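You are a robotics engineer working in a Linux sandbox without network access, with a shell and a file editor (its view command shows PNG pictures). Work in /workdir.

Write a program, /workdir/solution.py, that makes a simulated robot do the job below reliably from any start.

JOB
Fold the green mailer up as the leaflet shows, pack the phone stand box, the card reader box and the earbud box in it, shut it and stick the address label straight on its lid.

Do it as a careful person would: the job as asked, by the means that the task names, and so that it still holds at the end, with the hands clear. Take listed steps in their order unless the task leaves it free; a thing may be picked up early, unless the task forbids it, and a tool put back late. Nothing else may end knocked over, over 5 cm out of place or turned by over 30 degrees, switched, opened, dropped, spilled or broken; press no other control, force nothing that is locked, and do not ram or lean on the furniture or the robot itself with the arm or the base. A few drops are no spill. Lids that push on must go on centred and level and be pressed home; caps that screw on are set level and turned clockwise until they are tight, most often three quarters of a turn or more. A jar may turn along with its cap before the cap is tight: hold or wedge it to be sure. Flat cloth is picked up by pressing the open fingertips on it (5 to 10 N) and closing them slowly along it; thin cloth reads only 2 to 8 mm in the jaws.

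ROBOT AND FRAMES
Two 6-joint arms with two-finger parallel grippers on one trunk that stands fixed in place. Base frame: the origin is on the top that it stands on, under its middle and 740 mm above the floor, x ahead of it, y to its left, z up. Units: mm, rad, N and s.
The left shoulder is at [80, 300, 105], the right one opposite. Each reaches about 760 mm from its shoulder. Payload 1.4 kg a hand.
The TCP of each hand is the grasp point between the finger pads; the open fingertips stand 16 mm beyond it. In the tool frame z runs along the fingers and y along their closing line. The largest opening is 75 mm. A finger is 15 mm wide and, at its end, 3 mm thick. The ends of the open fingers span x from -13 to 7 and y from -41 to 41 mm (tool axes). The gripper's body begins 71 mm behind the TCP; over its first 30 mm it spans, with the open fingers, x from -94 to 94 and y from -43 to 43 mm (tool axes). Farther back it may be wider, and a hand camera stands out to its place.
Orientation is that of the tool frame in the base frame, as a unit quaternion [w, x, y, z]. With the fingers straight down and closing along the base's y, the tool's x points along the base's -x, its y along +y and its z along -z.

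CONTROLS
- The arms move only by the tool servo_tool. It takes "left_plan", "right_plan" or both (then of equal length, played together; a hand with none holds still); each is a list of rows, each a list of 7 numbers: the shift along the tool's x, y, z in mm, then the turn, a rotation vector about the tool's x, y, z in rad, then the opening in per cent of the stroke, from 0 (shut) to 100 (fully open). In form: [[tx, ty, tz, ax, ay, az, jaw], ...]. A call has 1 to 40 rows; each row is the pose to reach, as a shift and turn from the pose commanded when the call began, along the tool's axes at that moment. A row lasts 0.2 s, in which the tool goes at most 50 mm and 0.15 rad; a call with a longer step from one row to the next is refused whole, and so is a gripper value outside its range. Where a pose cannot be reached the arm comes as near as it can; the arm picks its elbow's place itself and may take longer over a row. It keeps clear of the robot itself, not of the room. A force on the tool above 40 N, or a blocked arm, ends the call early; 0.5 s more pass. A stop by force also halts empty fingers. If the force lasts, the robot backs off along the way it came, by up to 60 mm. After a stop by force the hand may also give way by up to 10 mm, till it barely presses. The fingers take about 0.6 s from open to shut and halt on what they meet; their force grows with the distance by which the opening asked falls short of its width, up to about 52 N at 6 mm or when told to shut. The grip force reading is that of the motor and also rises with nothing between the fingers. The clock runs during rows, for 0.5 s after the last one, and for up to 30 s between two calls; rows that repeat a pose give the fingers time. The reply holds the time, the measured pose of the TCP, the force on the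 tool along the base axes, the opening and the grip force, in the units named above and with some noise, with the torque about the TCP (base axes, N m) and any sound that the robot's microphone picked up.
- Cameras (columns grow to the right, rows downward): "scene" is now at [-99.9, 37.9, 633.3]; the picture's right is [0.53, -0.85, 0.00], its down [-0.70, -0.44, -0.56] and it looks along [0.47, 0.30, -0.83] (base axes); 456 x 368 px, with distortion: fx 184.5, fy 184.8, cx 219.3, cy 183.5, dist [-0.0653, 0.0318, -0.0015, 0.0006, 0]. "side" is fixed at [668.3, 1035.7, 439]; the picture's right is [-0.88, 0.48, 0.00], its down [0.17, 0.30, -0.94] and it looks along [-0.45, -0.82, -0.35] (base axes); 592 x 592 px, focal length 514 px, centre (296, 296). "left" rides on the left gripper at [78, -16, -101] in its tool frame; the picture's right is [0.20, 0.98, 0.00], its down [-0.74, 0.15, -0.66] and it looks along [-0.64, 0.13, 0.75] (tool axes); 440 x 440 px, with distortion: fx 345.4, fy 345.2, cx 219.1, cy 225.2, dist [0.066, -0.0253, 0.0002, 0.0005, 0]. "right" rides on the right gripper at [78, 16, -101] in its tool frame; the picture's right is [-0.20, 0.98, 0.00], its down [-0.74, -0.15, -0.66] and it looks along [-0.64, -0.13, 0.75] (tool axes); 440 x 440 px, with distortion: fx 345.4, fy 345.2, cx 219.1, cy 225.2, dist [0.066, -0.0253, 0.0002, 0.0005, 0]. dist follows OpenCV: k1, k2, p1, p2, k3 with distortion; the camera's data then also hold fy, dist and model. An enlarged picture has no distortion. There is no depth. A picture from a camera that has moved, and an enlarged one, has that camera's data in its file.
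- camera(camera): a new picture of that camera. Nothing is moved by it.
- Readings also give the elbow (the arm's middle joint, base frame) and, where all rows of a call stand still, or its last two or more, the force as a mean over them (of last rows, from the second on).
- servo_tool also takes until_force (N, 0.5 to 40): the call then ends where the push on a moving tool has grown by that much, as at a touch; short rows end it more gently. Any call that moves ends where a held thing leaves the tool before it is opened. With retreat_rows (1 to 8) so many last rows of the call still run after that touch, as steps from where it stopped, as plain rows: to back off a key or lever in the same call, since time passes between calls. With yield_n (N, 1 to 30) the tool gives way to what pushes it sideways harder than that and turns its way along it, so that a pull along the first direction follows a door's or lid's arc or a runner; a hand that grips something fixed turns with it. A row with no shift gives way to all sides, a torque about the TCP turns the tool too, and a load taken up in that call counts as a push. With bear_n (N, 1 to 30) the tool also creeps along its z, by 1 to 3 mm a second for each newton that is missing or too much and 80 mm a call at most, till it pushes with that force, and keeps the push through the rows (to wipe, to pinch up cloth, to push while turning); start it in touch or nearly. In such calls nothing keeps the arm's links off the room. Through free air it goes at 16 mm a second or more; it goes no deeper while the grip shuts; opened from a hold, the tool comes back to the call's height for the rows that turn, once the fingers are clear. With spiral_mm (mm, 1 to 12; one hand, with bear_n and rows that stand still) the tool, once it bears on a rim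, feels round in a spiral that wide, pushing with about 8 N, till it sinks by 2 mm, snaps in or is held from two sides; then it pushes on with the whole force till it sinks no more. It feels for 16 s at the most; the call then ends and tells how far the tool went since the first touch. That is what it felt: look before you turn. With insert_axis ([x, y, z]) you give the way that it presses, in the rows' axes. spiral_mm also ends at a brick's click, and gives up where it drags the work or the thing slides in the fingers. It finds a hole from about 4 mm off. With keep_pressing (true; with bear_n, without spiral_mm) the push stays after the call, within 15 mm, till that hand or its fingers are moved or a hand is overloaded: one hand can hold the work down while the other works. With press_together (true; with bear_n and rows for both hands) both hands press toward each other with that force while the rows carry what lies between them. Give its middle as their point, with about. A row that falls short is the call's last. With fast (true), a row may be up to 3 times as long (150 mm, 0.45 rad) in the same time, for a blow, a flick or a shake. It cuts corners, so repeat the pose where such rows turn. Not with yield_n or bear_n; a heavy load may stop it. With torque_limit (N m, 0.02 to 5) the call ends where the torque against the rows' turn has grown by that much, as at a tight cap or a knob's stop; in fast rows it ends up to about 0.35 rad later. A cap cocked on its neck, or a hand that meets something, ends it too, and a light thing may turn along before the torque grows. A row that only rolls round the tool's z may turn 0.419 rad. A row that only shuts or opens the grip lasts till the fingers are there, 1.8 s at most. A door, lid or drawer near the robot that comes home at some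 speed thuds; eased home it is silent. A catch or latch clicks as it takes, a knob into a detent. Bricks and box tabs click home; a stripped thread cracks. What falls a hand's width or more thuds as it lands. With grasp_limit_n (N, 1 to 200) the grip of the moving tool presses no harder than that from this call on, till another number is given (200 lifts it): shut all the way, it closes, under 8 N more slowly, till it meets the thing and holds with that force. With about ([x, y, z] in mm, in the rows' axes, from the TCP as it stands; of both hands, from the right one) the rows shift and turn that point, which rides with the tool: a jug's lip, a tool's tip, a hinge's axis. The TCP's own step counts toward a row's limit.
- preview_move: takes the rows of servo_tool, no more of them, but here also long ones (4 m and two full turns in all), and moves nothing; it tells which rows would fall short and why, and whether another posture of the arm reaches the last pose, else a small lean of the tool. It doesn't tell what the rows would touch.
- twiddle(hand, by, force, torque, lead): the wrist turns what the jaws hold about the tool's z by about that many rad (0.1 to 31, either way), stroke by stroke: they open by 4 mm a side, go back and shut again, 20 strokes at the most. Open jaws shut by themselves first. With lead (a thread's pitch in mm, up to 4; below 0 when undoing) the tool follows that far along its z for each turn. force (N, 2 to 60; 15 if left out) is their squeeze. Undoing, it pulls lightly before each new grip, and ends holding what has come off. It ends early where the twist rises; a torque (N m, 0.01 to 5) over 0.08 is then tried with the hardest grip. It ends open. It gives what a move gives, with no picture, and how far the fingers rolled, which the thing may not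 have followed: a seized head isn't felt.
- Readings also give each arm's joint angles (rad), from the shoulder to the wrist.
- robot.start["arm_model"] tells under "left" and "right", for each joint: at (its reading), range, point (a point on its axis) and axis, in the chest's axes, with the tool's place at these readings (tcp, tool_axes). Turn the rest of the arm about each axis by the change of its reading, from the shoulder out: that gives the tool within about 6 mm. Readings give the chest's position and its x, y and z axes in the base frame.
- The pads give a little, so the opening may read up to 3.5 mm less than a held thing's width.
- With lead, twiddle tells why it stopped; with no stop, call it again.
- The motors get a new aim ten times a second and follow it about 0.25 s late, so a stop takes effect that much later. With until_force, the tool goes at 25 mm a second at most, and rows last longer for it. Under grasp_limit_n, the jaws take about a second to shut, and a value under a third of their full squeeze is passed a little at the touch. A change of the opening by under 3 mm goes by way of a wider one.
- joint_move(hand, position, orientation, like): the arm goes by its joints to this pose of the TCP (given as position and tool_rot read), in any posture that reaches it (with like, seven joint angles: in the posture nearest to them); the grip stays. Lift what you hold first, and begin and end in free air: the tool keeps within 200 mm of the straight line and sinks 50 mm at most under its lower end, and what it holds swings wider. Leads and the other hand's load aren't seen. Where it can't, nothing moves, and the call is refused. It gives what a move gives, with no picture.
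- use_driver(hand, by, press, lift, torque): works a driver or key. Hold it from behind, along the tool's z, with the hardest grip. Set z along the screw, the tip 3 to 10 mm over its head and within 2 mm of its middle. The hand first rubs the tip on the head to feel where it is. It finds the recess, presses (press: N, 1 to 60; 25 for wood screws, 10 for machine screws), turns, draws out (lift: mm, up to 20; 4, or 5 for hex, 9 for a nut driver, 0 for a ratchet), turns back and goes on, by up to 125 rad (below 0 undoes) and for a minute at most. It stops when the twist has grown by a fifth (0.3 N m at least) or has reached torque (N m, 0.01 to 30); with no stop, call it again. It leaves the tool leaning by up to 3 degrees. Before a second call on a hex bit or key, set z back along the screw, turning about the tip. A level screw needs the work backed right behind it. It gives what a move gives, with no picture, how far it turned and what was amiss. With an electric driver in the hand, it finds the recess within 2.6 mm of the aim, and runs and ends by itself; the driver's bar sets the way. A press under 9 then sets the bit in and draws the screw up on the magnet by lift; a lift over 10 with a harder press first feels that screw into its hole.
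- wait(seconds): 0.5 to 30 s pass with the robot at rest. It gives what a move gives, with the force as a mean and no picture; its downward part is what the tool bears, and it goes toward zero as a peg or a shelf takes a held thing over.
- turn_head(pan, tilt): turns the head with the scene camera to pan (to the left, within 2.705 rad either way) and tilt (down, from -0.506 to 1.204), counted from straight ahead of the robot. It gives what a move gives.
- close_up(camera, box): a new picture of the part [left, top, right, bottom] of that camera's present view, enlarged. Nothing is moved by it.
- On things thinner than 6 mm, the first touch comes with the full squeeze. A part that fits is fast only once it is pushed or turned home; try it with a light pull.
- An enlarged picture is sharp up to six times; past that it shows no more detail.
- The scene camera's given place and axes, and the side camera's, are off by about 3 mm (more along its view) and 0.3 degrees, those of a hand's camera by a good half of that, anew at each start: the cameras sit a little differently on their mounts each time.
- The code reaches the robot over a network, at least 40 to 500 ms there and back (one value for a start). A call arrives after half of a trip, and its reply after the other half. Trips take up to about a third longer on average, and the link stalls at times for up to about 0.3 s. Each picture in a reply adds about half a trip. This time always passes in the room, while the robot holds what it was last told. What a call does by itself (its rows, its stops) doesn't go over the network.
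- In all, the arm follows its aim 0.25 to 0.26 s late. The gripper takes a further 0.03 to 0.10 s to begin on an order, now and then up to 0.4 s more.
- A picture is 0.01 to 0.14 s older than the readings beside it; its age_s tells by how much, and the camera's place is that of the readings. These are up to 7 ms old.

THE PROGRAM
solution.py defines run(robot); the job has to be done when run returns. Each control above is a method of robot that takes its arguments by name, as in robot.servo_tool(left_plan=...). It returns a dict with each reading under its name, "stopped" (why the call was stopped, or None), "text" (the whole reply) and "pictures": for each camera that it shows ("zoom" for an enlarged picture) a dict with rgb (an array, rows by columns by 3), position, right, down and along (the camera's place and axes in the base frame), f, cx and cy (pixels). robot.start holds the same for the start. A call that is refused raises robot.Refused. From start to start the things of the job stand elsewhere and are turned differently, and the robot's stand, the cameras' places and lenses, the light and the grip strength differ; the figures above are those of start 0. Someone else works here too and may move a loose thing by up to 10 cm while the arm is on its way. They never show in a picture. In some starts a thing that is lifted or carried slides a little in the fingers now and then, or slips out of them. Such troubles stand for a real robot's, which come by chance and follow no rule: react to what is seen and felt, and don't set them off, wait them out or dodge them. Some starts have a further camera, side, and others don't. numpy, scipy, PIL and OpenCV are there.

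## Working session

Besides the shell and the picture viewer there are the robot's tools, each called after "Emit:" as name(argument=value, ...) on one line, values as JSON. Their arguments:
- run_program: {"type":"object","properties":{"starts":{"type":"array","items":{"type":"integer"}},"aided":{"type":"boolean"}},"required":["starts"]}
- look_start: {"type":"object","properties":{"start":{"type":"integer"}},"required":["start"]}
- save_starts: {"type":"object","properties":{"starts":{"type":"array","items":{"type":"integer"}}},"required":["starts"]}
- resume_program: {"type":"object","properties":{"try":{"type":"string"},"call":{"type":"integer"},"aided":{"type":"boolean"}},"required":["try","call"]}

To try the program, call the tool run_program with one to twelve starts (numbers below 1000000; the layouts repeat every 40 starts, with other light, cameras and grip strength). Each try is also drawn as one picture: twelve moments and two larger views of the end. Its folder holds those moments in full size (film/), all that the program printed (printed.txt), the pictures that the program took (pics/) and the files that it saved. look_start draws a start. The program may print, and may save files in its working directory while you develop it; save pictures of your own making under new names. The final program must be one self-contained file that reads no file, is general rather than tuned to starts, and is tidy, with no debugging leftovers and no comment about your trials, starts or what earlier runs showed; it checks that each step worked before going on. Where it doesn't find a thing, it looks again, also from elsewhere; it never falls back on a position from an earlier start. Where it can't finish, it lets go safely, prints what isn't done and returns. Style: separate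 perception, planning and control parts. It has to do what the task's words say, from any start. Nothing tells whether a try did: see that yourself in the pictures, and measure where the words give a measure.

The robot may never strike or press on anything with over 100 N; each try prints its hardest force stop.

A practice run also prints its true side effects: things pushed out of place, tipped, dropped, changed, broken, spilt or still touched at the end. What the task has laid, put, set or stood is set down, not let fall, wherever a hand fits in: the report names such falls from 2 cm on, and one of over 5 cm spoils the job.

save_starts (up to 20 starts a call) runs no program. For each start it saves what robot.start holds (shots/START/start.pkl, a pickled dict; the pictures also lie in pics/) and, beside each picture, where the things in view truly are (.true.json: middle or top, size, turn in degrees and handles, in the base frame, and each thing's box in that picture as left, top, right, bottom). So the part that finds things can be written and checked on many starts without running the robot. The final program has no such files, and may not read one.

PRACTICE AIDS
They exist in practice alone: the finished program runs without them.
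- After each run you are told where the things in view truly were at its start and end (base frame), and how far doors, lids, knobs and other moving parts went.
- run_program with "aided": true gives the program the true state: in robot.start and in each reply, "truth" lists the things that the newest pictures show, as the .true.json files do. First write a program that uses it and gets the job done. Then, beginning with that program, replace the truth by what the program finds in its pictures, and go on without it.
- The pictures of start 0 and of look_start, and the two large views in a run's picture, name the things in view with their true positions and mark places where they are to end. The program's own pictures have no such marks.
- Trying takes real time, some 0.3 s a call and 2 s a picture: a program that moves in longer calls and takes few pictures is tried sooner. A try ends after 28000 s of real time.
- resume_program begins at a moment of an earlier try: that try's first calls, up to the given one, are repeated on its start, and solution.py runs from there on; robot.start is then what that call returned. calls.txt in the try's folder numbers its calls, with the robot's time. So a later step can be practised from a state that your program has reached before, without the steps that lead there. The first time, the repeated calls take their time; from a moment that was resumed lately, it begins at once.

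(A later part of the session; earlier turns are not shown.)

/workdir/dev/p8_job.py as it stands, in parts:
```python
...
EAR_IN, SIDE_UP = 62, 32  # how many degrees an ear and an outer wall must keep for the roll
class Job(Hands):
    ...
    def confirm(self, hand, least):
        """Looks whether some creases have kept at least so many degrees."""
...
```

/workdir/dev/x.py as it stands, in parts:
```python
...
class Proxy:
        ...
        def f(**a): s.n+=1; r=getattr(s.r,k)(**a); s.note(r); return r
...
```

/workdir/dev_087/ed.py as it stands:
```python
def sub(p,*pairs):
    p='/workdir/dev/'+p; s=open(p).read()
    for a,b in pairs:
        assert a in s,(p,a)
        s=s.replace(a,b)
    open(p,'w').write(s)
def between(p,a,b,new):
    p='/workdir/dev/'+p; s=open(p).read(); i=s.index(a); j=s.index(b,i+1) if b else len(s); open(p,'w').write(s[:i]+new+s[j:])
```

```bash
cd /workdir; cat dev/b.sh; ls dev; wc -l dev/p*.py; cat dev/p8_job.py
```

```text
cd /workdir; cat dev/p0_geom.py dev/p1_see.py dev/p2_arm.py dev/p7_eyes.py dev/p4_plan.py dev/p5_moves.py dev/p3_ctl.py dev/p6_work.py dev/p8_job.py dev/dbg.py dev/x.py dev/e.py > solution.py; python3 -m py_compile solution.py
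b.sh
box.txt
cal23.json
dbg.py
e.py
e1.py
e_exp.py
e_full.py
e_main.py
ed.py
ed1.py
fits.pkl
l.sh
lay.py
lib.py
lib0.py
lib2.py
m.sh
mont.py
p0_geom.py
p1_see.py
p1_v1.py
p1_v2.py
p2_arm.py
p2_old.py
p3_ctl.py
p4_plan.py
p5_moves.py
p5_old.py
p5_v2.py
p5_v3.py
p6_v2.py
p6_work.py
p7_eyes.py
p7_v1.py
p8_job.py
paper.py
pp.sh
selfhit.pkl
t1.py
t10.py
t11.py
t12.py
t13.py
t14.py
t15.py
t2.py
t20.py
t21.py
t22.py
t23.py
t24.py
t25.py
t3.py
t30.py
t31.py
t32.py
t33.py
t4.py
t40.py
t41.py
t42.py
t43.py
t44.py
t45.py
t46.py
t47.py
t48.py
t49.py
t5.py
t50.py
t51.py
t52.py
t53.py
t54.py
t55.py
t56.py
t57.py
t6.py
t60.py
t61.py
t62.py
t63.py
t64.py
t7.py
t70.py
t71.py
t72.py
t73.py
t74.py
t75.py
t76.py
t77.py
t78.py
t79.py
t8.py
t80.py
t81.py
t82.py
t83.py
t84.py
t85.py
t86.py
t9.py
t90.py
t91.py
t92.py
t93.py
t94.py
tw.py
twin.py
tws.sh
v.sh
vv.py
x.py
   172 dev/p0_geom.py
   358 dev/p1_see.py
   173 dev/p1_v1.py
   288 dev/p1_v2.py
   136 dev/p2_arm.py
    86 dev/p2_old.py
   206 dev/p3_ctl.py
   451 dev/p4_plan.py
   782 dev/p5_moves.py
   252 dev/p5_old.py
   286 dev/p5_v2.py
   686 dev/p5_v3.py
   198 dev/p6_v2.py
   566 dev/p6_work.py
   392 dev/p7_eyes.py
   330 dev/p7_v1.py
   405 dev/p8_job.py
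    60 dev/paper.py
  5827 total


# ----------------------------------------------------------------------------
# The job, step by step
# ----------------------------------------------------------------------------

SCAN = ((-350, 300), (200, 500), (450, 0), (200, -500), (-350, -300))  # points that the head turns to, to see all round
EAR_IN, SIDE_UP = 62, 32  # how many degrees an ear and an outer wall must keep for the roll


class Job(Hands):

    def __init__(self, robot):
        arms = Arms(robot)
        super().__init__(arms, Eyes(arms))
        self.loose = ["label", *ITEMS]

    def attempt(self, step, *args, tries=8):
        """Runs a step; after trouble it frees the hands, looks again and starts the step anew."""
        self.room.caution, self.room.barred = 0, []
        for self.failures in range(tries):
            try:
                if self.failures and "mailer" in self.eyes.belief:
                    self.look_round()
                return step(*args)
            except (Trouble, self.arms.robot.Refused, ValueError, IndexError) as trouble:
                print(f"{step.__name__}: {trouble}")
                self.come_free()
                self.room.caution = min(self.room.caution + 7, 10) if "would meet" in str(trouble) else self.room.caution / 2
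        raise Trouble(f"{step.__name__} failed")

    def look(self, hand=None, worked=()):
        """Looks at the mailer from a hand and from the head, and from elsewhere till the creases worked on have been seen."""
        eyes = self.eyes
        if hand:
            eyes.track(eyes.hand_view(hand), worked)
        eyes.track(eyes.head_view(apply(eyes.place, (-50, 0, 40)), 230), [name for name in worked if eyes.doubt(name) > 3.5])
        self.refresh()
        for name in list(worked) * 2:
            poses, part = panel_poses(self.room.place, self.angles), list(PANELS).index(name)
            aim = apply(poses[name], (*PANELS[name].outline.mean(0), 0))
            if eyes.doubt(name) > 3.5 and self.go_to_see(hand, aim, lambda eye: np.sum(CARD_SHAPE.edges(poses, eye)[0] == part)):
                eyes.track(eyes.hand_view(hand), [name])
                self.refresh()

    def go_to_see(self, hand, aim, shown_from):
        """Points a hand's camera at an aim, from a place nearby that shows at least ten of the points wanted."""
        arm = self.arms[hand]
        q = lookouts(self.room, self.angles, hand, arm.mount, [aim], (200, 330), self.rng, [self.balls(other(hand))])
        way = np.linalg.norm(q - arm.true_q, axis=1)
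        q, way = q[np.argsort(way)[:15]], np.sort(way)[:15]
        shown = np.array([shown_from((T @ arm.mount)[:3, 3]) for T in arm.kin.forward(q)])
        orders = [[(hand, q[i], arm.jaw)] for i in np.argsort(12 * way - np.minimum(shown, 25))[:3] if shown[i] >= 10]
        return self.try_travel(*orders)

    def bent(self, name):
        """How far a panel is folded; an inner wall is so by two creases."""
        return self.angles[name] + self.angles.get(name.replace("inner", "top"), 0) * ("inner" in name)

    def confirm(self, hand, least):
        """Looks whether some creases have kept at least so many degrees."""
        self.look(hand, list(least))
        for name, angle in least.items():
            if self.eyes.doubt(name) > 7.5 and self.failures < 3:
                raise Trouble(f"the {name} panel is not seen")
            if self.bent(name) < angle:
                raise Trouble(f"the {name} panel did not stay folded")

    def unblock(self, point, radius):
        """Takes the arms out of the head's sight of a ball."""
        for hand in HANDS:
            self.try_travel(self.legs_aside(hand, [np.c_[np.linspace(point, View(self.eyes.head).pose[:3, 3], 12), np.linspace(radius, 10, 12)]]))

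    def look_round(self):
        """Finds the mailer and the loose things anew."""
        point = apply(self.room.place, (-30, 0, 40))
        self.expect(slip=8)
        if not self.eyes.track(self.eyes.head_view(point, 300)) or self.failures:
            self.refresh()
            self.unblock(point, 190)
            view = self.eyes.head_view(point, 320)
            if not (self.eyes.track(view, [name for name in self.angles if self.eyes.doubt(name) > 9]) or self.eyes.seek_mailer(view)):
                self.expect(self.angles, 10)
                if not self.eyes.track(view, list(self.angles)):
                    raise Trouble("the mailer is not found")
        view = self.eyes.whole_view()
        self.eyes.ground.add(view)
        for name in self.loose:
            self.eyes.find_box(view, name)
        self.refresh()

    def scan(self, names):
        """Turns the head all round to map the table and to find some things. Gives those that it did not see."""
        for point in SCAN:
            view = self.eyes.turn_head(point)
            self.eyes.ground.add(view)
            names = [name for name in names if not self.eyes.find_box(view, name)]
        self.room.table, self.room.fixtures = self.eyes.ground.outline(), self.eyes.ground.fixtures()
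        if "label" not in self.eyes.belief:
            self.room.fixtures["unseen feeder"] = Box(flat_pose(450, 0, 0), (600, 2000, FEEDER[2]))
        self.refresh()
        return names

    def search(self, names):
        """Scans till some things are found, moving the arms in between, since they hide much of the table."""
        elbows = {hand: [] for hand in HANDS}
        for _ in range(4):
            names = self.scan(names)
            if not names:
                return
            for hand in HANDS:
                elbows[hand].append(self.balls(hand)[-5:-4] + [0, 0, 0, 30])
                self.make_way(hand, elbows[hand])
        raise Trouble(f"the {names[0]} was not found")

    def locate(self, name, hand=None):
        """Finds a thing that should be near where it was: from a hand, else from the head with the arms out of its sight."""
        eyes, point = self.eyes, np.r_[self.eyes.belief[name][:2], SHAPES[name].foot]
        if not (hand and eyes.find_box(eyes.hand_view(hand), name) or eyes.find_box(eyes.turn_head(point), name)):
            self.refresh()
            self.unblock(point, 70)
            if not eyes.find_box(eyes.whole_view(), name):
                self.search([name])
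        self.refresh()

    def survey(self):
        """Finds the things, and learns how each arm errs by looking at the blank from several postures."""
        eyes = self.eyes
        if not (eyes.find_blank(eyes.scene_view(eyes.head)) or any(eyes.find_blank(eyes.turn_head(point)) for point in SCAN)):
            raise Trouble("the mailer was not found")
        view = eyes.scene_view(eyes.head)
        missing = self.scan([name for name in self.loose if not eyes.find_box(view, name)])
        aims = apply(self.room.place, [(x, y, 0) for x in (-90, 0, 80) for y in (-130, 0, 130)])
        for hand in sorted(HANDS, key=lambda h: np.linalg.norm(self.arms[h].tip - aims[4])):
            arm, used = self.arms[hand], []
            self.make_way(other(hand), [np.array([[*aims[4][:2], z, 200] for z in (100, 300)])])
            for _ in range(8):
                q = lookouts(self.room, {}, hand, arm.mount, aims, (260, 380), self.rng, [self.balls(other(hand))])
                if len(q):
                    fresh = np.min([np.minimum(np.linalg.norm(q - each, axis=1), 1.3) for each in used], 0) if used else 0
                    self.travel(*[[(hand, each, FULL)] for each in q[np.argsort(0.3 * np.linalg.norm(q - arm.true_q, axis=1) - fresh)[:3]]])
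                    if eyes.fit(eyes.hand_view(hand), "mailer", rough=len(used) < 3):
                        used.append(arm.true_q)
                    self.refresh()
                if len(used) == 5:
                    break
        self.search(missing)

    def fetch(self, name, places):
        """Takes a box to a handy spot clear of the blank at some places; where it cannot be gripped, draws it along a little."""
        self.eyes.ground.add(self.eyes.whole_view())
        plan = plan_transfer(self.room, self.angles, name, parking(self.room, self.angles, self.eyes.ground, name, places))
        if plan:
            T = self.transfer(plan, name)
            self.eyes.belief.put(name, [*T[:2, 3], yaw_of(T)], [4, 4, 0.08])
        else:
            plan = plan_drag(self.room, self.angles, name, places)
            if plan:
                self.drag(plan, name)
        if plan:
            self.locate(name, plan.hand)
        return bool(plan)

    def clear(self, places, in_way):
        """Moves the boxes that are in the way clear of the blank at some places."""
        for _ in range(3 * len(ITEMS)):
            near = [name for name in ITEMS if name in self.room.things and in_way(name)]
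            near.sort(key=lambda name: not can_grip(self.room, self.angles, name))
            if not any(self.fetch(name, places) for name in near):
                break

    def clear_blank(self, places):
        self.clear(places, lambda name: distance_to_blank(self.room.things[name].corners[:, :2], places, self.angles).min() < BERTH)

    def planned(self, plan):
        if plan is None:
            raise Trouble("no way to do it was found")
        return plan

    def move_mailer(self, goal, tolerance=10):
        """Slides the mailer to a place, after moving the boxes that lie in its way. Tells whether there is a way."""
        def in_way(name):
            room = self.room.without(*(each for each in ITEMS if each != name))
            return any(room.card_clearance(place, self.angles) < min(self.room.without(*ITEMS).card_clearance(place, self.angles), 6) for place in path)

        for count in range(10):
            if apart(self.room.place, goal) < tolerance + count:
                return True
            path = mailer_path(self.room.without(*ITEMS), self.angles, goal)
            if path:
                self.clear([self.room.place, *path[::-2]], in_way)
            plan = path and plan_slide(self.room, self.angles, path)
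            if not plan:
                return False
            self.slide(plan)
            self.look(plan.hand)
        raise Trouble("the mailer did not follow")

    def arrange(self, liked, planner, *args, effort=250):
        """A plan for a move, or None. Where it cannot be done well as the mailer lies, that is first moved, to a liked place if possible."""
        def plan_in(room):
            return planner(room, self.angles, *args)

        plan = plan_in(self.room)
        if not plan or plan.cost > GOOD_PLAN or self.failures in (2, 4):
            found = berths(self.room.at(self.room.place), self.angles, liked, plan_in, self.rng, 30 if plan else effort)
            for place in itertools.islice((place for place in found if apart(self.room.place, place) > 12), 6):
                arrived = self.move_mailer(place)
                plan = plan_in(self.room)
                if plan and arrived:
                    break
        return plan

    def arranged(self, liked, planner, *args):
        return self.planned(self.arrange(liked, planner, *args))

    def free_front(self):
        """A plan to pinch up the front wall. If need be, the blank is drawn along and boxes are moved first."""
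        if not plan_pinch(self.room.without(*ITEMS), self.angles, "front"):
            self.drag_blank(self.planned(plan_drag_blank(self.room, self.angles)))
            self.look_round()
        if not plan_pinch(self.room, self.angles, "front"):
            self.clear_blank([self.room.place, *WORK_PLACES])
        return plan_pinch(self.room, self.angles, "front")

    def lift(self, name, wanted):
        """Pinches a flap up till it rests at an angle."""
        if self.bent(name) < wanted - 6 or self.eyes.doubt(name) > 5:
            plan = self.free_front() if name == "front" else self.arrange(FLAT_PLACES, plan_pinch, name)
            self.pinch(self.planned(plan), name, wanted)
            self.confirm(plan.hand, {name: wanted - 6})

    def settle_in(self):
        """Clears the place where the work is done best and takes the blank there, if the table has room for that."""
        bare = self.room.without(*ITEMS)
        goals = (place for place in FLAT_PLACES
                 if bare.card_clearance(place, self.angles) > 5 and all(pinch_spots(bare.at(place), "inner" + tag) for tag in SIDES))
        paths = ([goal] if apart(bare.place, goal) < 15 else mailer_path(bare, self.angles, goal) for goal in itertools.islice(goals, 3))
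        path = next(filter(None, paths), None)
        if path:
            self.clear_blank(path[::-2] + WORK_PLACES)
            self.move_mailer(path[-1], 15)

    def stand_front(self):
        plan = self.arranged(FLAT_PLACES, plan_bend_front)
        self.bend_front(plan, 15)
        self.confirm(plan.hand, {"front": 76})

    def lift_back(self):
        if self.angles["back"] < 34:
            plan = self.arranged(FLAT_PLACES, plan_crease_back)
            self.crease_back(plan, 14)
            self.confirm(plan.hand, {"back": 25})

    def stand_back(self):
        """Folds the back wall as far over as the room allows. What it lacks, a hand makes up when the first side is locked."""
        self.lift_back()
        plan = self.arrange(BACK_PLACES, plan_fold_back, OVERFOLD, effort=40) or self.arrange(BACK_PLACES, plan_fold_back, 122, effort=60)
        rest = rest_after(self.planned(plan).stations[-1].angles["back"]) + 6
        self.fold(plan, 15, "back", rest)
        self.confirm(plan.hand, {"back": rest - 16 - 6 * self.failures})

    def turn_ear(self, name):
        plan = self.arranged(EAR_PLACES, plan_ear, name)
        self.fold(plan, 10, name, 80)
        self.confirm(plan.hand, {name: EAR_IN})

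    def lean_back(self):
        """Pushes the lid back if it is so upright that a side wall would catch on its wing. Tells whether it did."""
        plan = self.angles["back"] + self.angles["lid"] > 86 and plan_lean_lid(self.room, self.angles)
        if plan:
            self.lean_lid(self.planned(plan))
            self.look(plan.hand, ["lid"])
        return bool(plan)

    def ready_side(self, tag, liked, planner):
        """A plan for a side wall, after turning ears in that have sprung back and leaning the lid out of the way."""
        self.lean_back()
        for name in ("front ear" + tag, "back ear" + tag):
            if self.angles[name] < (min(73 + 4 * self.failures, 84) if self.angles["outer" + tag] < 25 else EAR_IN * (self.angles["outer" + tag] < 60)):
                self.turn_ear(name)
        plan = self.arranged(liked, planner, tag)
        return self.arranged(liked, planner, tag) if self.lean_back() else plan

    def raise_side(self, tag):
        if self.bent("outer" + tag) + self.bent("inner" + tag) < 12:
            self.lift("inner" + tag, 20)
        plan = self.ready_side(tag, EAR_PLACES + SIDE_PLACES[tag], plan_curl)
        self.fold(plan, 3, "outer" + tag, 50)
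        self.expect({"inner" + tag: self.angles["inner" + tag]}, 10)
        self.confirm(plan.hand, {"outer" + tag: SIDE_UP, "inner" + tag: 0})

    def lock_side(self, tag):
        """Rolls an inner wall over till its tabs click, after making up for what has sprung back."""
        if self.angles["outer" + tag] < SIDE_UP:
            self.raise_side(tag)
        plan = self.ready_side(tag, SIDE_PLACES[tag], plan_roll)
        locked = self.roll(plan, tag)
        self.look(plan.hand, [] if locked else ["outer" + tag, "inner" + tag])
        if not locked and self.bent("inner" + tag) < 174:
            raise Trouble("the tabs did not click")

    def turn_wing(self, name):
        plan = self.arranged(WING_PLACES[name[-1]], plan_wing, name)
        self.fold(plan, 18, name, 95)
        self.confirm(plan.hand, {name: 86 - self.failures})

    def shows(self, name, T, hand):
        """Whether a thing is seen in a pose of the mailer's frame: from a hand, from the head or from above."""
        def seen(view):
            return self.eyes.sees_top(view, name, self.room.place @ T)

        def shown_from(eye):
            return 3 * np.sum(~CARD_SHAPE.hides(panel_poses(self.room.place, self.angles), eye, corners, np.zeros(4, int)))

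        corners = apply(self.room.place @ T, [(*xy, SHAPES[name].size[2] + 2) for xy in rectangle(*SHAPES[name].size[:2])])
        return (seen(self.eyes.hand_view(hand)) or seen(self.eyes.head_view(corners.mean(0), 120))
                or self.go_to_see(hand, corners.mean(0), shown_from) and seen(self.eyes.hand_view(hand)))

    def pack(self, name):
        """Puts a box in the middle of the mailer, on what lies there."""
        on_pile, hand = PILE @ shift(self.room.filled * EZ), min(HANDS, key=lambda h: np.linalg.norm(self.arms[h].tip - self.room.place[:3, 3]))
        if not (self.failures and self.shows(name, on_pile, hand)):
            if self.failures:
                self.locate(name)
            for _ in range(5):
                plan = can_grip(self.room, self.angles, name) and self.arrange(PACK_PLACES, plan_pack, name, effort=40)
                if plan or not self.fetch(name, [self.room.place]):
                    break
            self.transfer(self.planned(plan or None), name)
            if not self.shows(name, on_pile, plan.hand):
                raise Trouble(f"the {name} is not seen in the mailer")
        self.loose.remove(name)
        self.eyes.belief.forget(name)
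        self.room.filled += ITEMS[name].size[2]
        self.refresh()

    def crease_tuck(self):
        plan = self.arranged(LID_PLACES, plan_bend_tuck)
        self.bend_tuck(plan, 12)
        self.confirm(plan.hand, {"tuck": 35})

    def confirm_shut(self, least):
        """Looks whether the lid has stayed down or has sprung up with its flap out."""
        point = apply(self.room.place, (0, 0, 80))
        self.unblock(point, 130)
        seen = self.eyes.choose(self.eyes.head_view(point, 200), [{"lid": lid, "tuck": 92 if lid > 80 else 64} for lid in (88, 70, 54, 38, 22, 6)])
        self.refresh()
        if not seen or self.angles["lid"] < least:
            raise Trouble("the lid did not stay shut" if seen else "the lid is not seen")

    def shut_lid(self):
        if self.angles["lid"] >= 78:
            return self.confirm_shut(78)
        self.locate("label")
        plan = self.arranged(LID_PLACES + EAR_PLACES, plan_finish)
        self.tuck_in(plan, 12)
        self.confirm_shut(78)

    def stick_label(self):
        """Takes the label from the feeder to the lid and presses it on, which also presses the lid home."""
        on_lid = flat_pose(*LABEL_SPOT, np.pi / 2, face("lid", SHUT, (-190, 0))[0][2])
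        if self.peeled or not (self.failures and self.shows("label", on_lid, HANDS[0])):
            if not self.peeled:
                self.locate("label")
                self.take_label(self.planned(plan_label(self.room, self.angles)))
            plan = self.peeled
            self.look()
            self.lay_label(plan)
            if not self.shows("label", on_lid, other(plan.hand)):
                raise Trouble("the label is not seen on the lid")
        plan = self.planned(plan_dab(self.room, self.angles))
        self.dab(plan)
        self.confirm_shut(84)

    def stand_clear(self):
        self.unblock(apply(self.room.place, 40 * EZ), 190)

    def stages(self):
        """What has to be done, each with its steps."""
        ears = [(self.turn_ear, f"{wall} ear{tag}") for tag in "-+" for wall in ("front", "back")]
        sides = [(step, tag) for tag in "-+" for step in (self.raise_side, self.lock_side)]
        return {
            "finding the things": [(self.survey,)],
            "folding the mailer up": [(self.lift, "front", 45), (self.settle_in,), (self.lift, "inner-", 20), (self.lift, "inner+", 20),
                                      (self.stand_front,), (self.lift_back,), (self.stand_back,), *ears, *sides,
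                                      (self.turn_wing, "wing+"), (self.turn_wing, "wing-")],
            "packing the boxes": [(self.pack, name) for name in ITEMS],
            "shutting the lid": [(self.crease_tuck,), (self.shut_lid,)],
            "sticking the label on": [(self.stick_label,)],
            "taking the hands clear": [(self.stand_clear,)]}


def run(robot):
    job = Job(robot)
    stages = job.stages()
    try:
        for stage, steps in list(stages.items()):
            for step in steps:
                job.attempt(*step)
            del stages[stage]
    except Trouble:
        print("Not done:", ", ".join(stages))
    else:
        print("The mailer is folded, packed, shut and labelled.")
```

```bash
cd /workdir; cat dev/x.py; cat dev/e.py; grep -n "EAR_IN" dev/*.py
```

```text
# ---- dev experiment helper (aided)
import os
TN={'front':'front wall','back':'back wall','lid':'lid','tuck':'tuck flap'}
for t_,s_ in (('+','right'),('-','left')):
    for a_,b_ in (('front ear','front ear'),('back ear','back ear'),('outer','outer wall'),('top','wall top'),('inner','inner wall'),('wing','lid wing')): TN[a_+t_]=s_+' '+b_
class Proxy:
    clicks=0
    def __init__(s,robot): s.r=robot; s.n=0; s.start=robot.start; s.Refused=robot.Refused; s.tr={}; s.last=[]; s.t=0; s.note(robot.start)
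    def note(s,r):
        T=r.get('truth') or []; s.truth=T; s.t=r.get('time_s',s.t)
        for t in T: s.tr[t['name'].replace('green mailer ','')]=t
        s.last=[t['name'].replace('green mailer ','') for t in T]
        if r.get('stopped'): print('  STOP',r['stopped'][:70])
        for l in r.get('text','').splitlines():
            if 'heard' in l or 'sound' in l.lower() or 'click' in l: print('  SOUND',l[:100]); s.clicks+='click' in l
    def __getattr__(s,k):
        def f(**a): s.n+=1; r=getattr(s.r,k)(**a); s.note(r); return r
        return f
def ang(a): return ' '.join('%s=%.0f'%(k.replace('ront ear','e').replace('ack ear','e'),v) for k,v in a.items() if abs(v)>1.5)
def foot(R,tag):
    o,t,i=np.radians(np.cumsum([R.tr[TN[n+tag]]['now'] if TN[n+tag] in R.tr else 0 for n in ('outer','top','inner')]))
    return 103.24+65.07*np.cos(o)+6.8*np.cos(t)+66*np.cos(i), 1.5+65.07*np.sin(o)+6.8*np.sin(t)+66*np.sin(i)
class XE(Eyes):
    TRUE=True; LOG=False
    def truth_angles(s): R=s.robot; return {n:R.tr[t]['now'] for n,t in TN.items() if t in R.last}
    def track(s,view,worked=()):
        R=s.robot; ta=s.truth_angles(); before=copy.deepcopy(s.belief)
        if 'TW' in globals():
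            M=TW.body('floor'); s.expect(TW.angles(),0.7,place=flat_pose(*M[:2,3],yaw_of(M))@shift(TW.P.get('off',(0,0,0)))); s.belief.blur('mailer',[.3,.3,.003],slice(3)); return True
        t=time.time(); ok=Eyes.track(s,view,worked); met=s.belief.met; o=''; A=s.angles
        if 'green mailer' in R.last:
            m=R.tr['green mailer']; o='err %s %.1f t%.0f'%(np.round(s.place[:2,3]-m['centre'][:2]).astype(int),wrap(np.degrees(yaw_of(s.place))-m['yaw'],90),m.get('tilt',0))
        off={n:a for n,a in ta.items() if abs(A[n]-a)>6 and n[:3]!='top'}
        s.k=getattr(s,'k',0)+1; s.off={**{n:a for n,a in getattr(s,'off',{}).items() if n not in ta},**off}
        print('   see%d'%s.k,view.source,ok,'%d/%d'%(met.sum(),len(met)),o,'%.1fs'%(time.time()-t),*['%s=%.0f~%.0f(%.0f)'%(n.replace(' ear','e'),A[n],s.doubt(n),a) for n,a in off.items()])
        v=copy.copy(view); v.eye=None; v.known={}; v.smooth=v.shares=None
        dump((v,before['mailer'],before.spread('mailer'),s.belief['mailer'],ta,ok,R.truth),'v%03d.pkl'%s.k)
        return ok
def fix(c):
    for d in (c.room.things,c.room.fixtures):
        for v in d.values(): Solid.__init__(v,v.pose,v.outline,v.low,v.high)
    c.room.__dict__.setdefault('filled',0); c.room.caution=0; c.room.barred=[]; c.failures=0; return c
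def adapt(c):
    c.arms.__dict__.setdefault('clicks',0); c.__dict__.setdefault('peeled',None)
    c.__dict__.setdefault('loose',['label',*ITEMS]); c.__dict__.setdefault('holding',None); c.__dict__.setdefault('done',[]); c.__dict__.setdefault('home',None); c.snapping=False; B=c.eyes.belief; B.__dict__.setdefault('met',np.zeros(0,bool)); B.__dict__.setdefault('sought',np.zeros(0,int))
    if 'slide' in c.done: c.done+=['settle']
class X(Job):
    @staticmethod
    def get(robot,verbose=1):
        P=Proxy(robot)
        if 'arm_model' in robot.start and robot.start.get('time_s',0)<2:
            c=X.__new__(X); A=Arms(P); Hands.__init__(c,A,XE(A)); c.loose=['label',*ITEMS]; c.done=[]; c.home=None; c.snapping=False; c.n=0; c.side=View(robot.start['pictures']['side']) if 'side' in robot.start['pictures'] else None
        else:
            t0=robot.start['time_s']; print('t0',t0)
            for f in sorted(glob.glob('/workdir/runs/*/ck_*.pkl'),key=lambda f:(abs(float(f.split('_')[-1][:-4])-t0)//3,-int(f.split('/')[3][:3])))[:12]:
                c,P.n,P.tr=undump(f); e=max(np.abs(c.arms[h].q-np.array(robot.start[h+'_joint angles'])[JOINTS]).max() for h in HANDS)
                if e<.02: break
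            else: raise Exception('no checkpoint')
            print('resumed',f); adapt(c)
        if 'TW' in globals():
            M=TW.body('floor'); c.eyes.belief.put('mailer',np.r_[M[:2,3],yaw_of(M),np.zeros(len(CARD_SHAPE.creases))],np.full(3+len(CARD_SHAPE.creases),.01)); c.expect(TW.angles(),.7)
            for h in HANDS: c.eyes.belief.put(h,0*Kinematics.SPREAD,Kinematics.SPREAD*.01)
            for n in TW.loose:
                if n in ITEMS and np.linalg.norm(TW.body(n)[:2,3]-M[:2,3])<30: c.room.filled=54; c.loose.remove(n)
                elif n in ITEMS: B=TW.body(n); c.eyes.belief.put(n,[*B[:2,3],yaw_of(B)],[1,1,.01])
            c.eyes.recall(c.eyes.belief); c.refresh(); X.look_round=X.look; c.first=os.environ['FROM']; c.side=None
        fix(c)
        c.robot=c.arms.robot=c.eyes.robot=P; c.verbose=verbose; c.room.__dict__.setdefault('filled',0); c.__dict__.setdefault('loose',['label',*ITEMS]); c.__dict__.setdefault('holding',None); return c
    def do(s,tag,f,*a,tries=4,go_on=False):
        if getattr(s,'first',None) in (tag,None): s.first=None
        if tag in s.done or s.first: return
        try: s.attempt(f,*a,tries=tries)
        except Trouble:
            if not go_on: s.obs('failed'); raise
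            print('FAILED',tag)
        s.done.append(tag); s.obs(tag); P=s.robot; s.arms.wait(0.5)
        s.robot=s.arms.robot=s.eyes.robot=None
        dump((s,P.n,P.tr),'ck_%s_%.1f.pkl'%(tag.replace(' ','_'),P.t)); s.robot=s.arms.robot=s.eyes.robot=P
        M=s.room.place; print('DONE',tag,'call',P.n,'t=%.0f cpu=%.0f'%(P.t,time.process_time()),np.round(M[:2,3]),'%.0f'%np.degrees(yaw_of(M)),ang(s.angles))
    def look(s,*h,**k):
        Job.look(s,*h,**k); bad={n:a for n,a in getattr(s.eyes,'off',{}).items() if abs(s.angles[n]-a)>14}; s.eyes.off={}
        if bad: print('MISS',{n:'%.0f>%.0f'%(s.angles[n],a) for n,a in bad.items()})
    FIX=True
    def way(s,hand,start,goal,openings,solids,balls,load=None):
        w=Job.way(s,hand,start,goal,openings,solids,balls,load)
        if not w:
            kin=s.arms[hand].kin; f=lambda q,o:'%.0f/%.0f'%(clearance(arm_balls(kin,q[None],o),solids)[0],robot_clearance(kin,arm_balls(kin,q[None],o),balls)[0])
            print('   noway',hand,np.round(np.degrees(start)),f(start,openings[0]),np.round(np.degrees(goal)),f(goal,openings[1]))
            s.nw=getattr(s,'nw',0)+1; dump((hand,kin,start,goal,openings,solids,balls,load),'noway%d.pkl'%s.nw)
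        return w
    def obs(s,tag):
        if 'TW' in globals(): return
        if tag[:4] in ('lock','shut','stic','pack'): print('  TRUE',ang(s.eyes.truth_angles())); s.report()
        if tag in ('stand_clear','shut_lid','failed'):
            P=apply(s.room.place,(0,0,60)); s.snap(P,150,tag); v=s.eyes.head_view(P,150); s.save({'rgb':v.rgb},'head'+tag); print('  TRUE',ang(s.eyes.truth_angles())); s.report()
    def report(s):
        R=s.robot; m=R.tr.get('green mailer')
        if not m: return
        M=flat_pose(*m['centre'][:2],yaw_of(s.room.place)+np.radians(wrap(m['yaw']-np.degrees(yaw_of(s.room.place)),90)))
        print('  IN',*['%s %s y%.0f t%s;'%(n[:5],np.round(apply(inv(M),R.tr[n]['centre'])).astype(int),wrap(R.tr[n]['yaw']-m['yaw'],90),R.tr[n].get('tilt')) for n in (*ITEMS,'address label') if n in R.last and np.linalg.norm(np.array(R.tr[n]['centre'][:2])-M[:2,3])<130])
    def tell(s,name):
        t=s.robot.tr.get({'label':'address label'}.get(name,name)); b=s.eyes.belief[name] if name in s.eyes.belief else None
        print('  ',name,'believed',None if b is None else np.round(b*[1,1,57.3]),'true',t and (np.round(t['centre']),t.get('yaw'),t.get('tilt')))
    def locate(s,name,*a): Job.locate(s,name,*a); s.tell(name)
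    def come_free(s):
        e=sys.exc_info()[1]
        if not isinstance(e,Trouble): traceback.print_exc(limit=-2,file=sys.stdout)
        elif type(s) is X:
            P=s.robot; s.robot=s.arms.robot=s.eyes.robot=None; dump((s,P.n,P.tr),'bad_%d.pkl'%P.n); s.robot=s.arms.robot=s.eyes.robot=P; print('  at call',P.n)
        Job.come_free(s)
    def snap(s,P,half=100,tag=''):
        if s.side is None: return
        c=s.side; uv=c.project(np.array(P,float)); k=c.f[0]*half/apply(inv(c.pose),P)[2]
        try: r=s.arms.take(s.robot.close_up(camera='side',box=[int(uv[0]-k),int(uv[1]-k),int(uv[0]+k),int(uv[1]+k)]))
        except s.robot.Refused: return
        s.save(r['pictures']['zoom'],tag)
    def cam(s,cam,tag=''): s.save(s.arms.take(s.robot.camera(camera=cam))['pictures'][cam],tag)
    def save(s,p,tag):
        s.n+=1; cv2.imwrite('s%02d_%s.png'%(s.n,tag.replace(' ','_')),(255*(p['rgb'][:,:,::-1]/255.)**0.7).astype(np.uint8))
    def trace(s,h,st,effort,lag):
        if not s.verbose: return
        if st.tag=='feel': print('  feel %.1f'%lag); return
        if st.pose is None: st.pose=st.poses[0]
        if s.snapping: s.snap(s.arms[h].tip,s.snapping,st.tag or '')
        A=s.arms; R=s.robot; a=A[h]; B=inv(s.room.place); now={n:R.tr[t]['now'] for n,t in TN.items() if t in R.last and (abs(R.tr[t]['now']-s.angles.get(n,0))>2.5 or abs(st.angles.get(n,0)-s.angles.get(n,0))>2.5)}
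        m=R.tr.get('green mailer'); err=apply(B@a.pose,st.spot)-apply(st.pose,st.spot)
        print(' ',st.tag or '',np.round(apply(B@a.pose,st.spot)).astype(int),'e',np.round(err).astype(int),'f%.0f l%.1f'%(effort,lag),'w%.1f g%.0f'%(a.opening,a.grip),np.round(B[:3,:3]@a.force).astype(int),'M%s y%.0f t%.0f'%(np.round(apply(B,m['centre'])[:2]).astype(int),wrap(m['yaw']-np.degrees(yaw_of(s.room.place)),90),m.get('tilt',0)) if 'green mailer' in R.last else '',ang(now),*(['Y%.2f z%.2f'%foot(R,'+' if st.pose[1,3]>0 else '-')] if st.tag=='squeeze' else []))
    def planned(s,plan):
        plan=Job.planned(s,plan)
        f=lambda T:'b%.0f d%.0f'%(bearing_of(T[:3,2]),np.degrees(np.arcsin(-T[2,2])))
        if s.verbose and isinstance(plan,Plan): print('PLAN',plan.hand,'%.1f'%plan.cost,f(plan.stations[0].pose),'->',f(plan.stations[-1].pose),'hold '+str(np.round(apply(plan.holder[-2].pose,(0,0,TIP))[:2]))+f(plan.holder[-2].pose) if plan.holder else '')
        return plan

import sys,traceback
def run(robot):
    out=sys.stdout; sys.stdout=open('log.txt','w',1)
    try: main(robot)
    except Exception as e: traceback.print_exc(limit=-3,file=sys.stdout); print(repr(e)[:100],file=out)
    finally: sys.stdout=out
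def main(robot):
    c=(PX if 'PX' in globals() else X).get(robot,1)
    for steps in c.stages().values():
        for f,*a in steps: c.do(f.__name__+''.join('_'+x.replace(' box','') for x in a if isinstance(x,str)),f,*a,tries=7)
dev/p8_job.py:8:EAR_IN, SIDE_UP = 62, 32  # how many degrees an ear and an outer wall must keep for the roll
dev/p8_job.py:266:        self.confirm(plan.hand, {name: EAR_IN})
dev/p8_job.py:280:            if self.angles[name] < (min(73 + 4 * self.failures, 84) if self.angles["outer" + tag] < 25 else EAR_IN * (self.angles["outer" + tag] < 60)):
```

```bash
cd /workdir; grep -n "def choose" -A32 dev/p7_eyes.py; grep -n "def seek_mailer" -A22 dev/p7_eyes.py
```

```text
350:    def choose(self, view, shapes):
351-        """Fits the mailer in each of some shapes, given by the angles of some creases, and keeps the one that the picture bears out best."""
352-        before, found = copy.deepcopy(self.belief), []
353-        for angles in shapes:
354-            self.recall(copy.deepcopy(before))
355-            self.expect(angles, 6)
356-            if self.fit(view, "mailer"):
357-                found.append((agreement(self.belief.met), self.belief))
358-        self.recall(max(found, key=lambda each: each[0])[1] if found else before)
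359-        return bool(found)
360-
361-    def doubt(self, name):
362-        """By how many degrees a crease's angle is in doubt."""
363-        return self.belief.spread("mailer")[3 + CARD_SHAPE.creases.index(name)]
364-
365-    def recall(self, belief):
366-        self.belief = belief
367-        for hand in HANDS:
368-            self.arms[hand].kin.adopt(belief[hand])
369-
370-    def expect(self, angles=(), spread=3.0, place=None, slip=0.0):
371-        """Takes note of what a move should have done to the mailer, and by how many mm that may have slipped."""
372-        if slip:
373-            folded, spreads = np.abs(self.belief["mailer"][3:]) > 8, self.belief.spread("mailer")[3:]
374-            self.belief.blur("mailer", np.where(folded, 3.0 * (spreads < 6), 1.2 * (spreads < 2)), slice(3, None))
375-        for name in angles:
376-            self.belief.put("mailer", angles[name], spread, 3 + CARD_SHAPE.creases.index(name))
377-        if place is not None:
378-            self.belief.put("mailer", [*place[:2, 3], yaw_of(place)], np.zeros(3), slice(3))
379-        self.belief.blur("mailer", [slip, slip, slip / 120], slice(3))
380-
381-    def solids(self):
382-        """The loose things that have been found."""
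319:    def seek_mailer(self, view):
320-        """Looks for the mailer, folded as it was, well away from where it lay."""
321-        patches, before, values = Patches(view, "green", 32), copy.deepcopy(self.belief), self.belief["mailer"]
322-        tried = values[:3] + np.array(list(itertools.product(range(-105, 106, 35), range(-105, 106, 35), (-0.6, -0.3, 0, 0.3, 0.6))))
323-        misses = [np.square(patches.misses(CARD_SHAPE, view.pose, CARD_SHAPE.poses(np.r_[place, values[3:]]), 1.5)).sum() for place in tried]
324-        for place in tried[np.argsort(misses)[:3]]:
325-            self.belief.put("mailer", place, [25, 25, 0.2], slice(3))
326-            if self.fit(view, "mailer", rough=True) and self.belief.met.mean() > 0.6:
327-                return True
328-            self.recall(copy.deepcopy(before))
329-        return False
330-
331-    def seek_panel(self, view, name, before, good):
332-        """Tries a crease at all its angles. If one fits clearly better, the picture is fitted anew from the belief before it."""
333-        at, tried, scores = CARD_SHAPE.creases.index(name), np.arange(-30, 140, 3.0), []
334-        values, fitted = self.belief["mailer"], self.belief
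335-        beyond = [3 + i for i, each in enumerate(CARD_SHAPE.creases) if PANELS[each].parent == name]
336-        values[beyond] = before["mailer"][beyond]
337-        for values[3 + at] in tried:
338-            scores.append(agreement(Edges(view, CARD_SHAPE, view.pose, CARD_SHAPE.poses(values)).met(2.5 if good else 6)))
339-        self.belief = copy.deepcopy(before)
340-        self.belief.put("mailer", tried[np.argmax(scores)], 5, 3 + at)
341-        better = self.fit(view, "mailer") and agreement(self.belief.met) > agreement(fitted.met) + 10
```

```bash
cd /workdir/dev; cat > e1.py <<'E'
from ed import *
sub('p8_job.py',("self.confirm(plan.hand, {name: EAR_IN})","self.confirm(plan.hand, {name: EAR_IN + 10 * (self.failures == 0)})"))
sub('x.py',("        def f(**a): s.n+=1;","        def f(**a):\n            if s.t>2250: raise TimeoutError('cap')\n            s.n+=1;"))
E
python3 e1.py; grep -n "def f(\*\*a)" -A4 x.py; cd ..; sh dev/b.sh; rm -rf dev_088; cp -r dev dev_088
```

```text
18:        def f(**a):
19-            if s.t>2250: raise TimeoutError('cap')
20-            s.n+=1; r=getattr(s.r,k)(**a); s.note(r); return r
21-        return f
22-def ang(a): return ' '.join('%s=%.0f'%(k.replace('ront ear','e').replace('ack ear','e'),v) for k,v in a.items() if abs(v)>1.5)
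```

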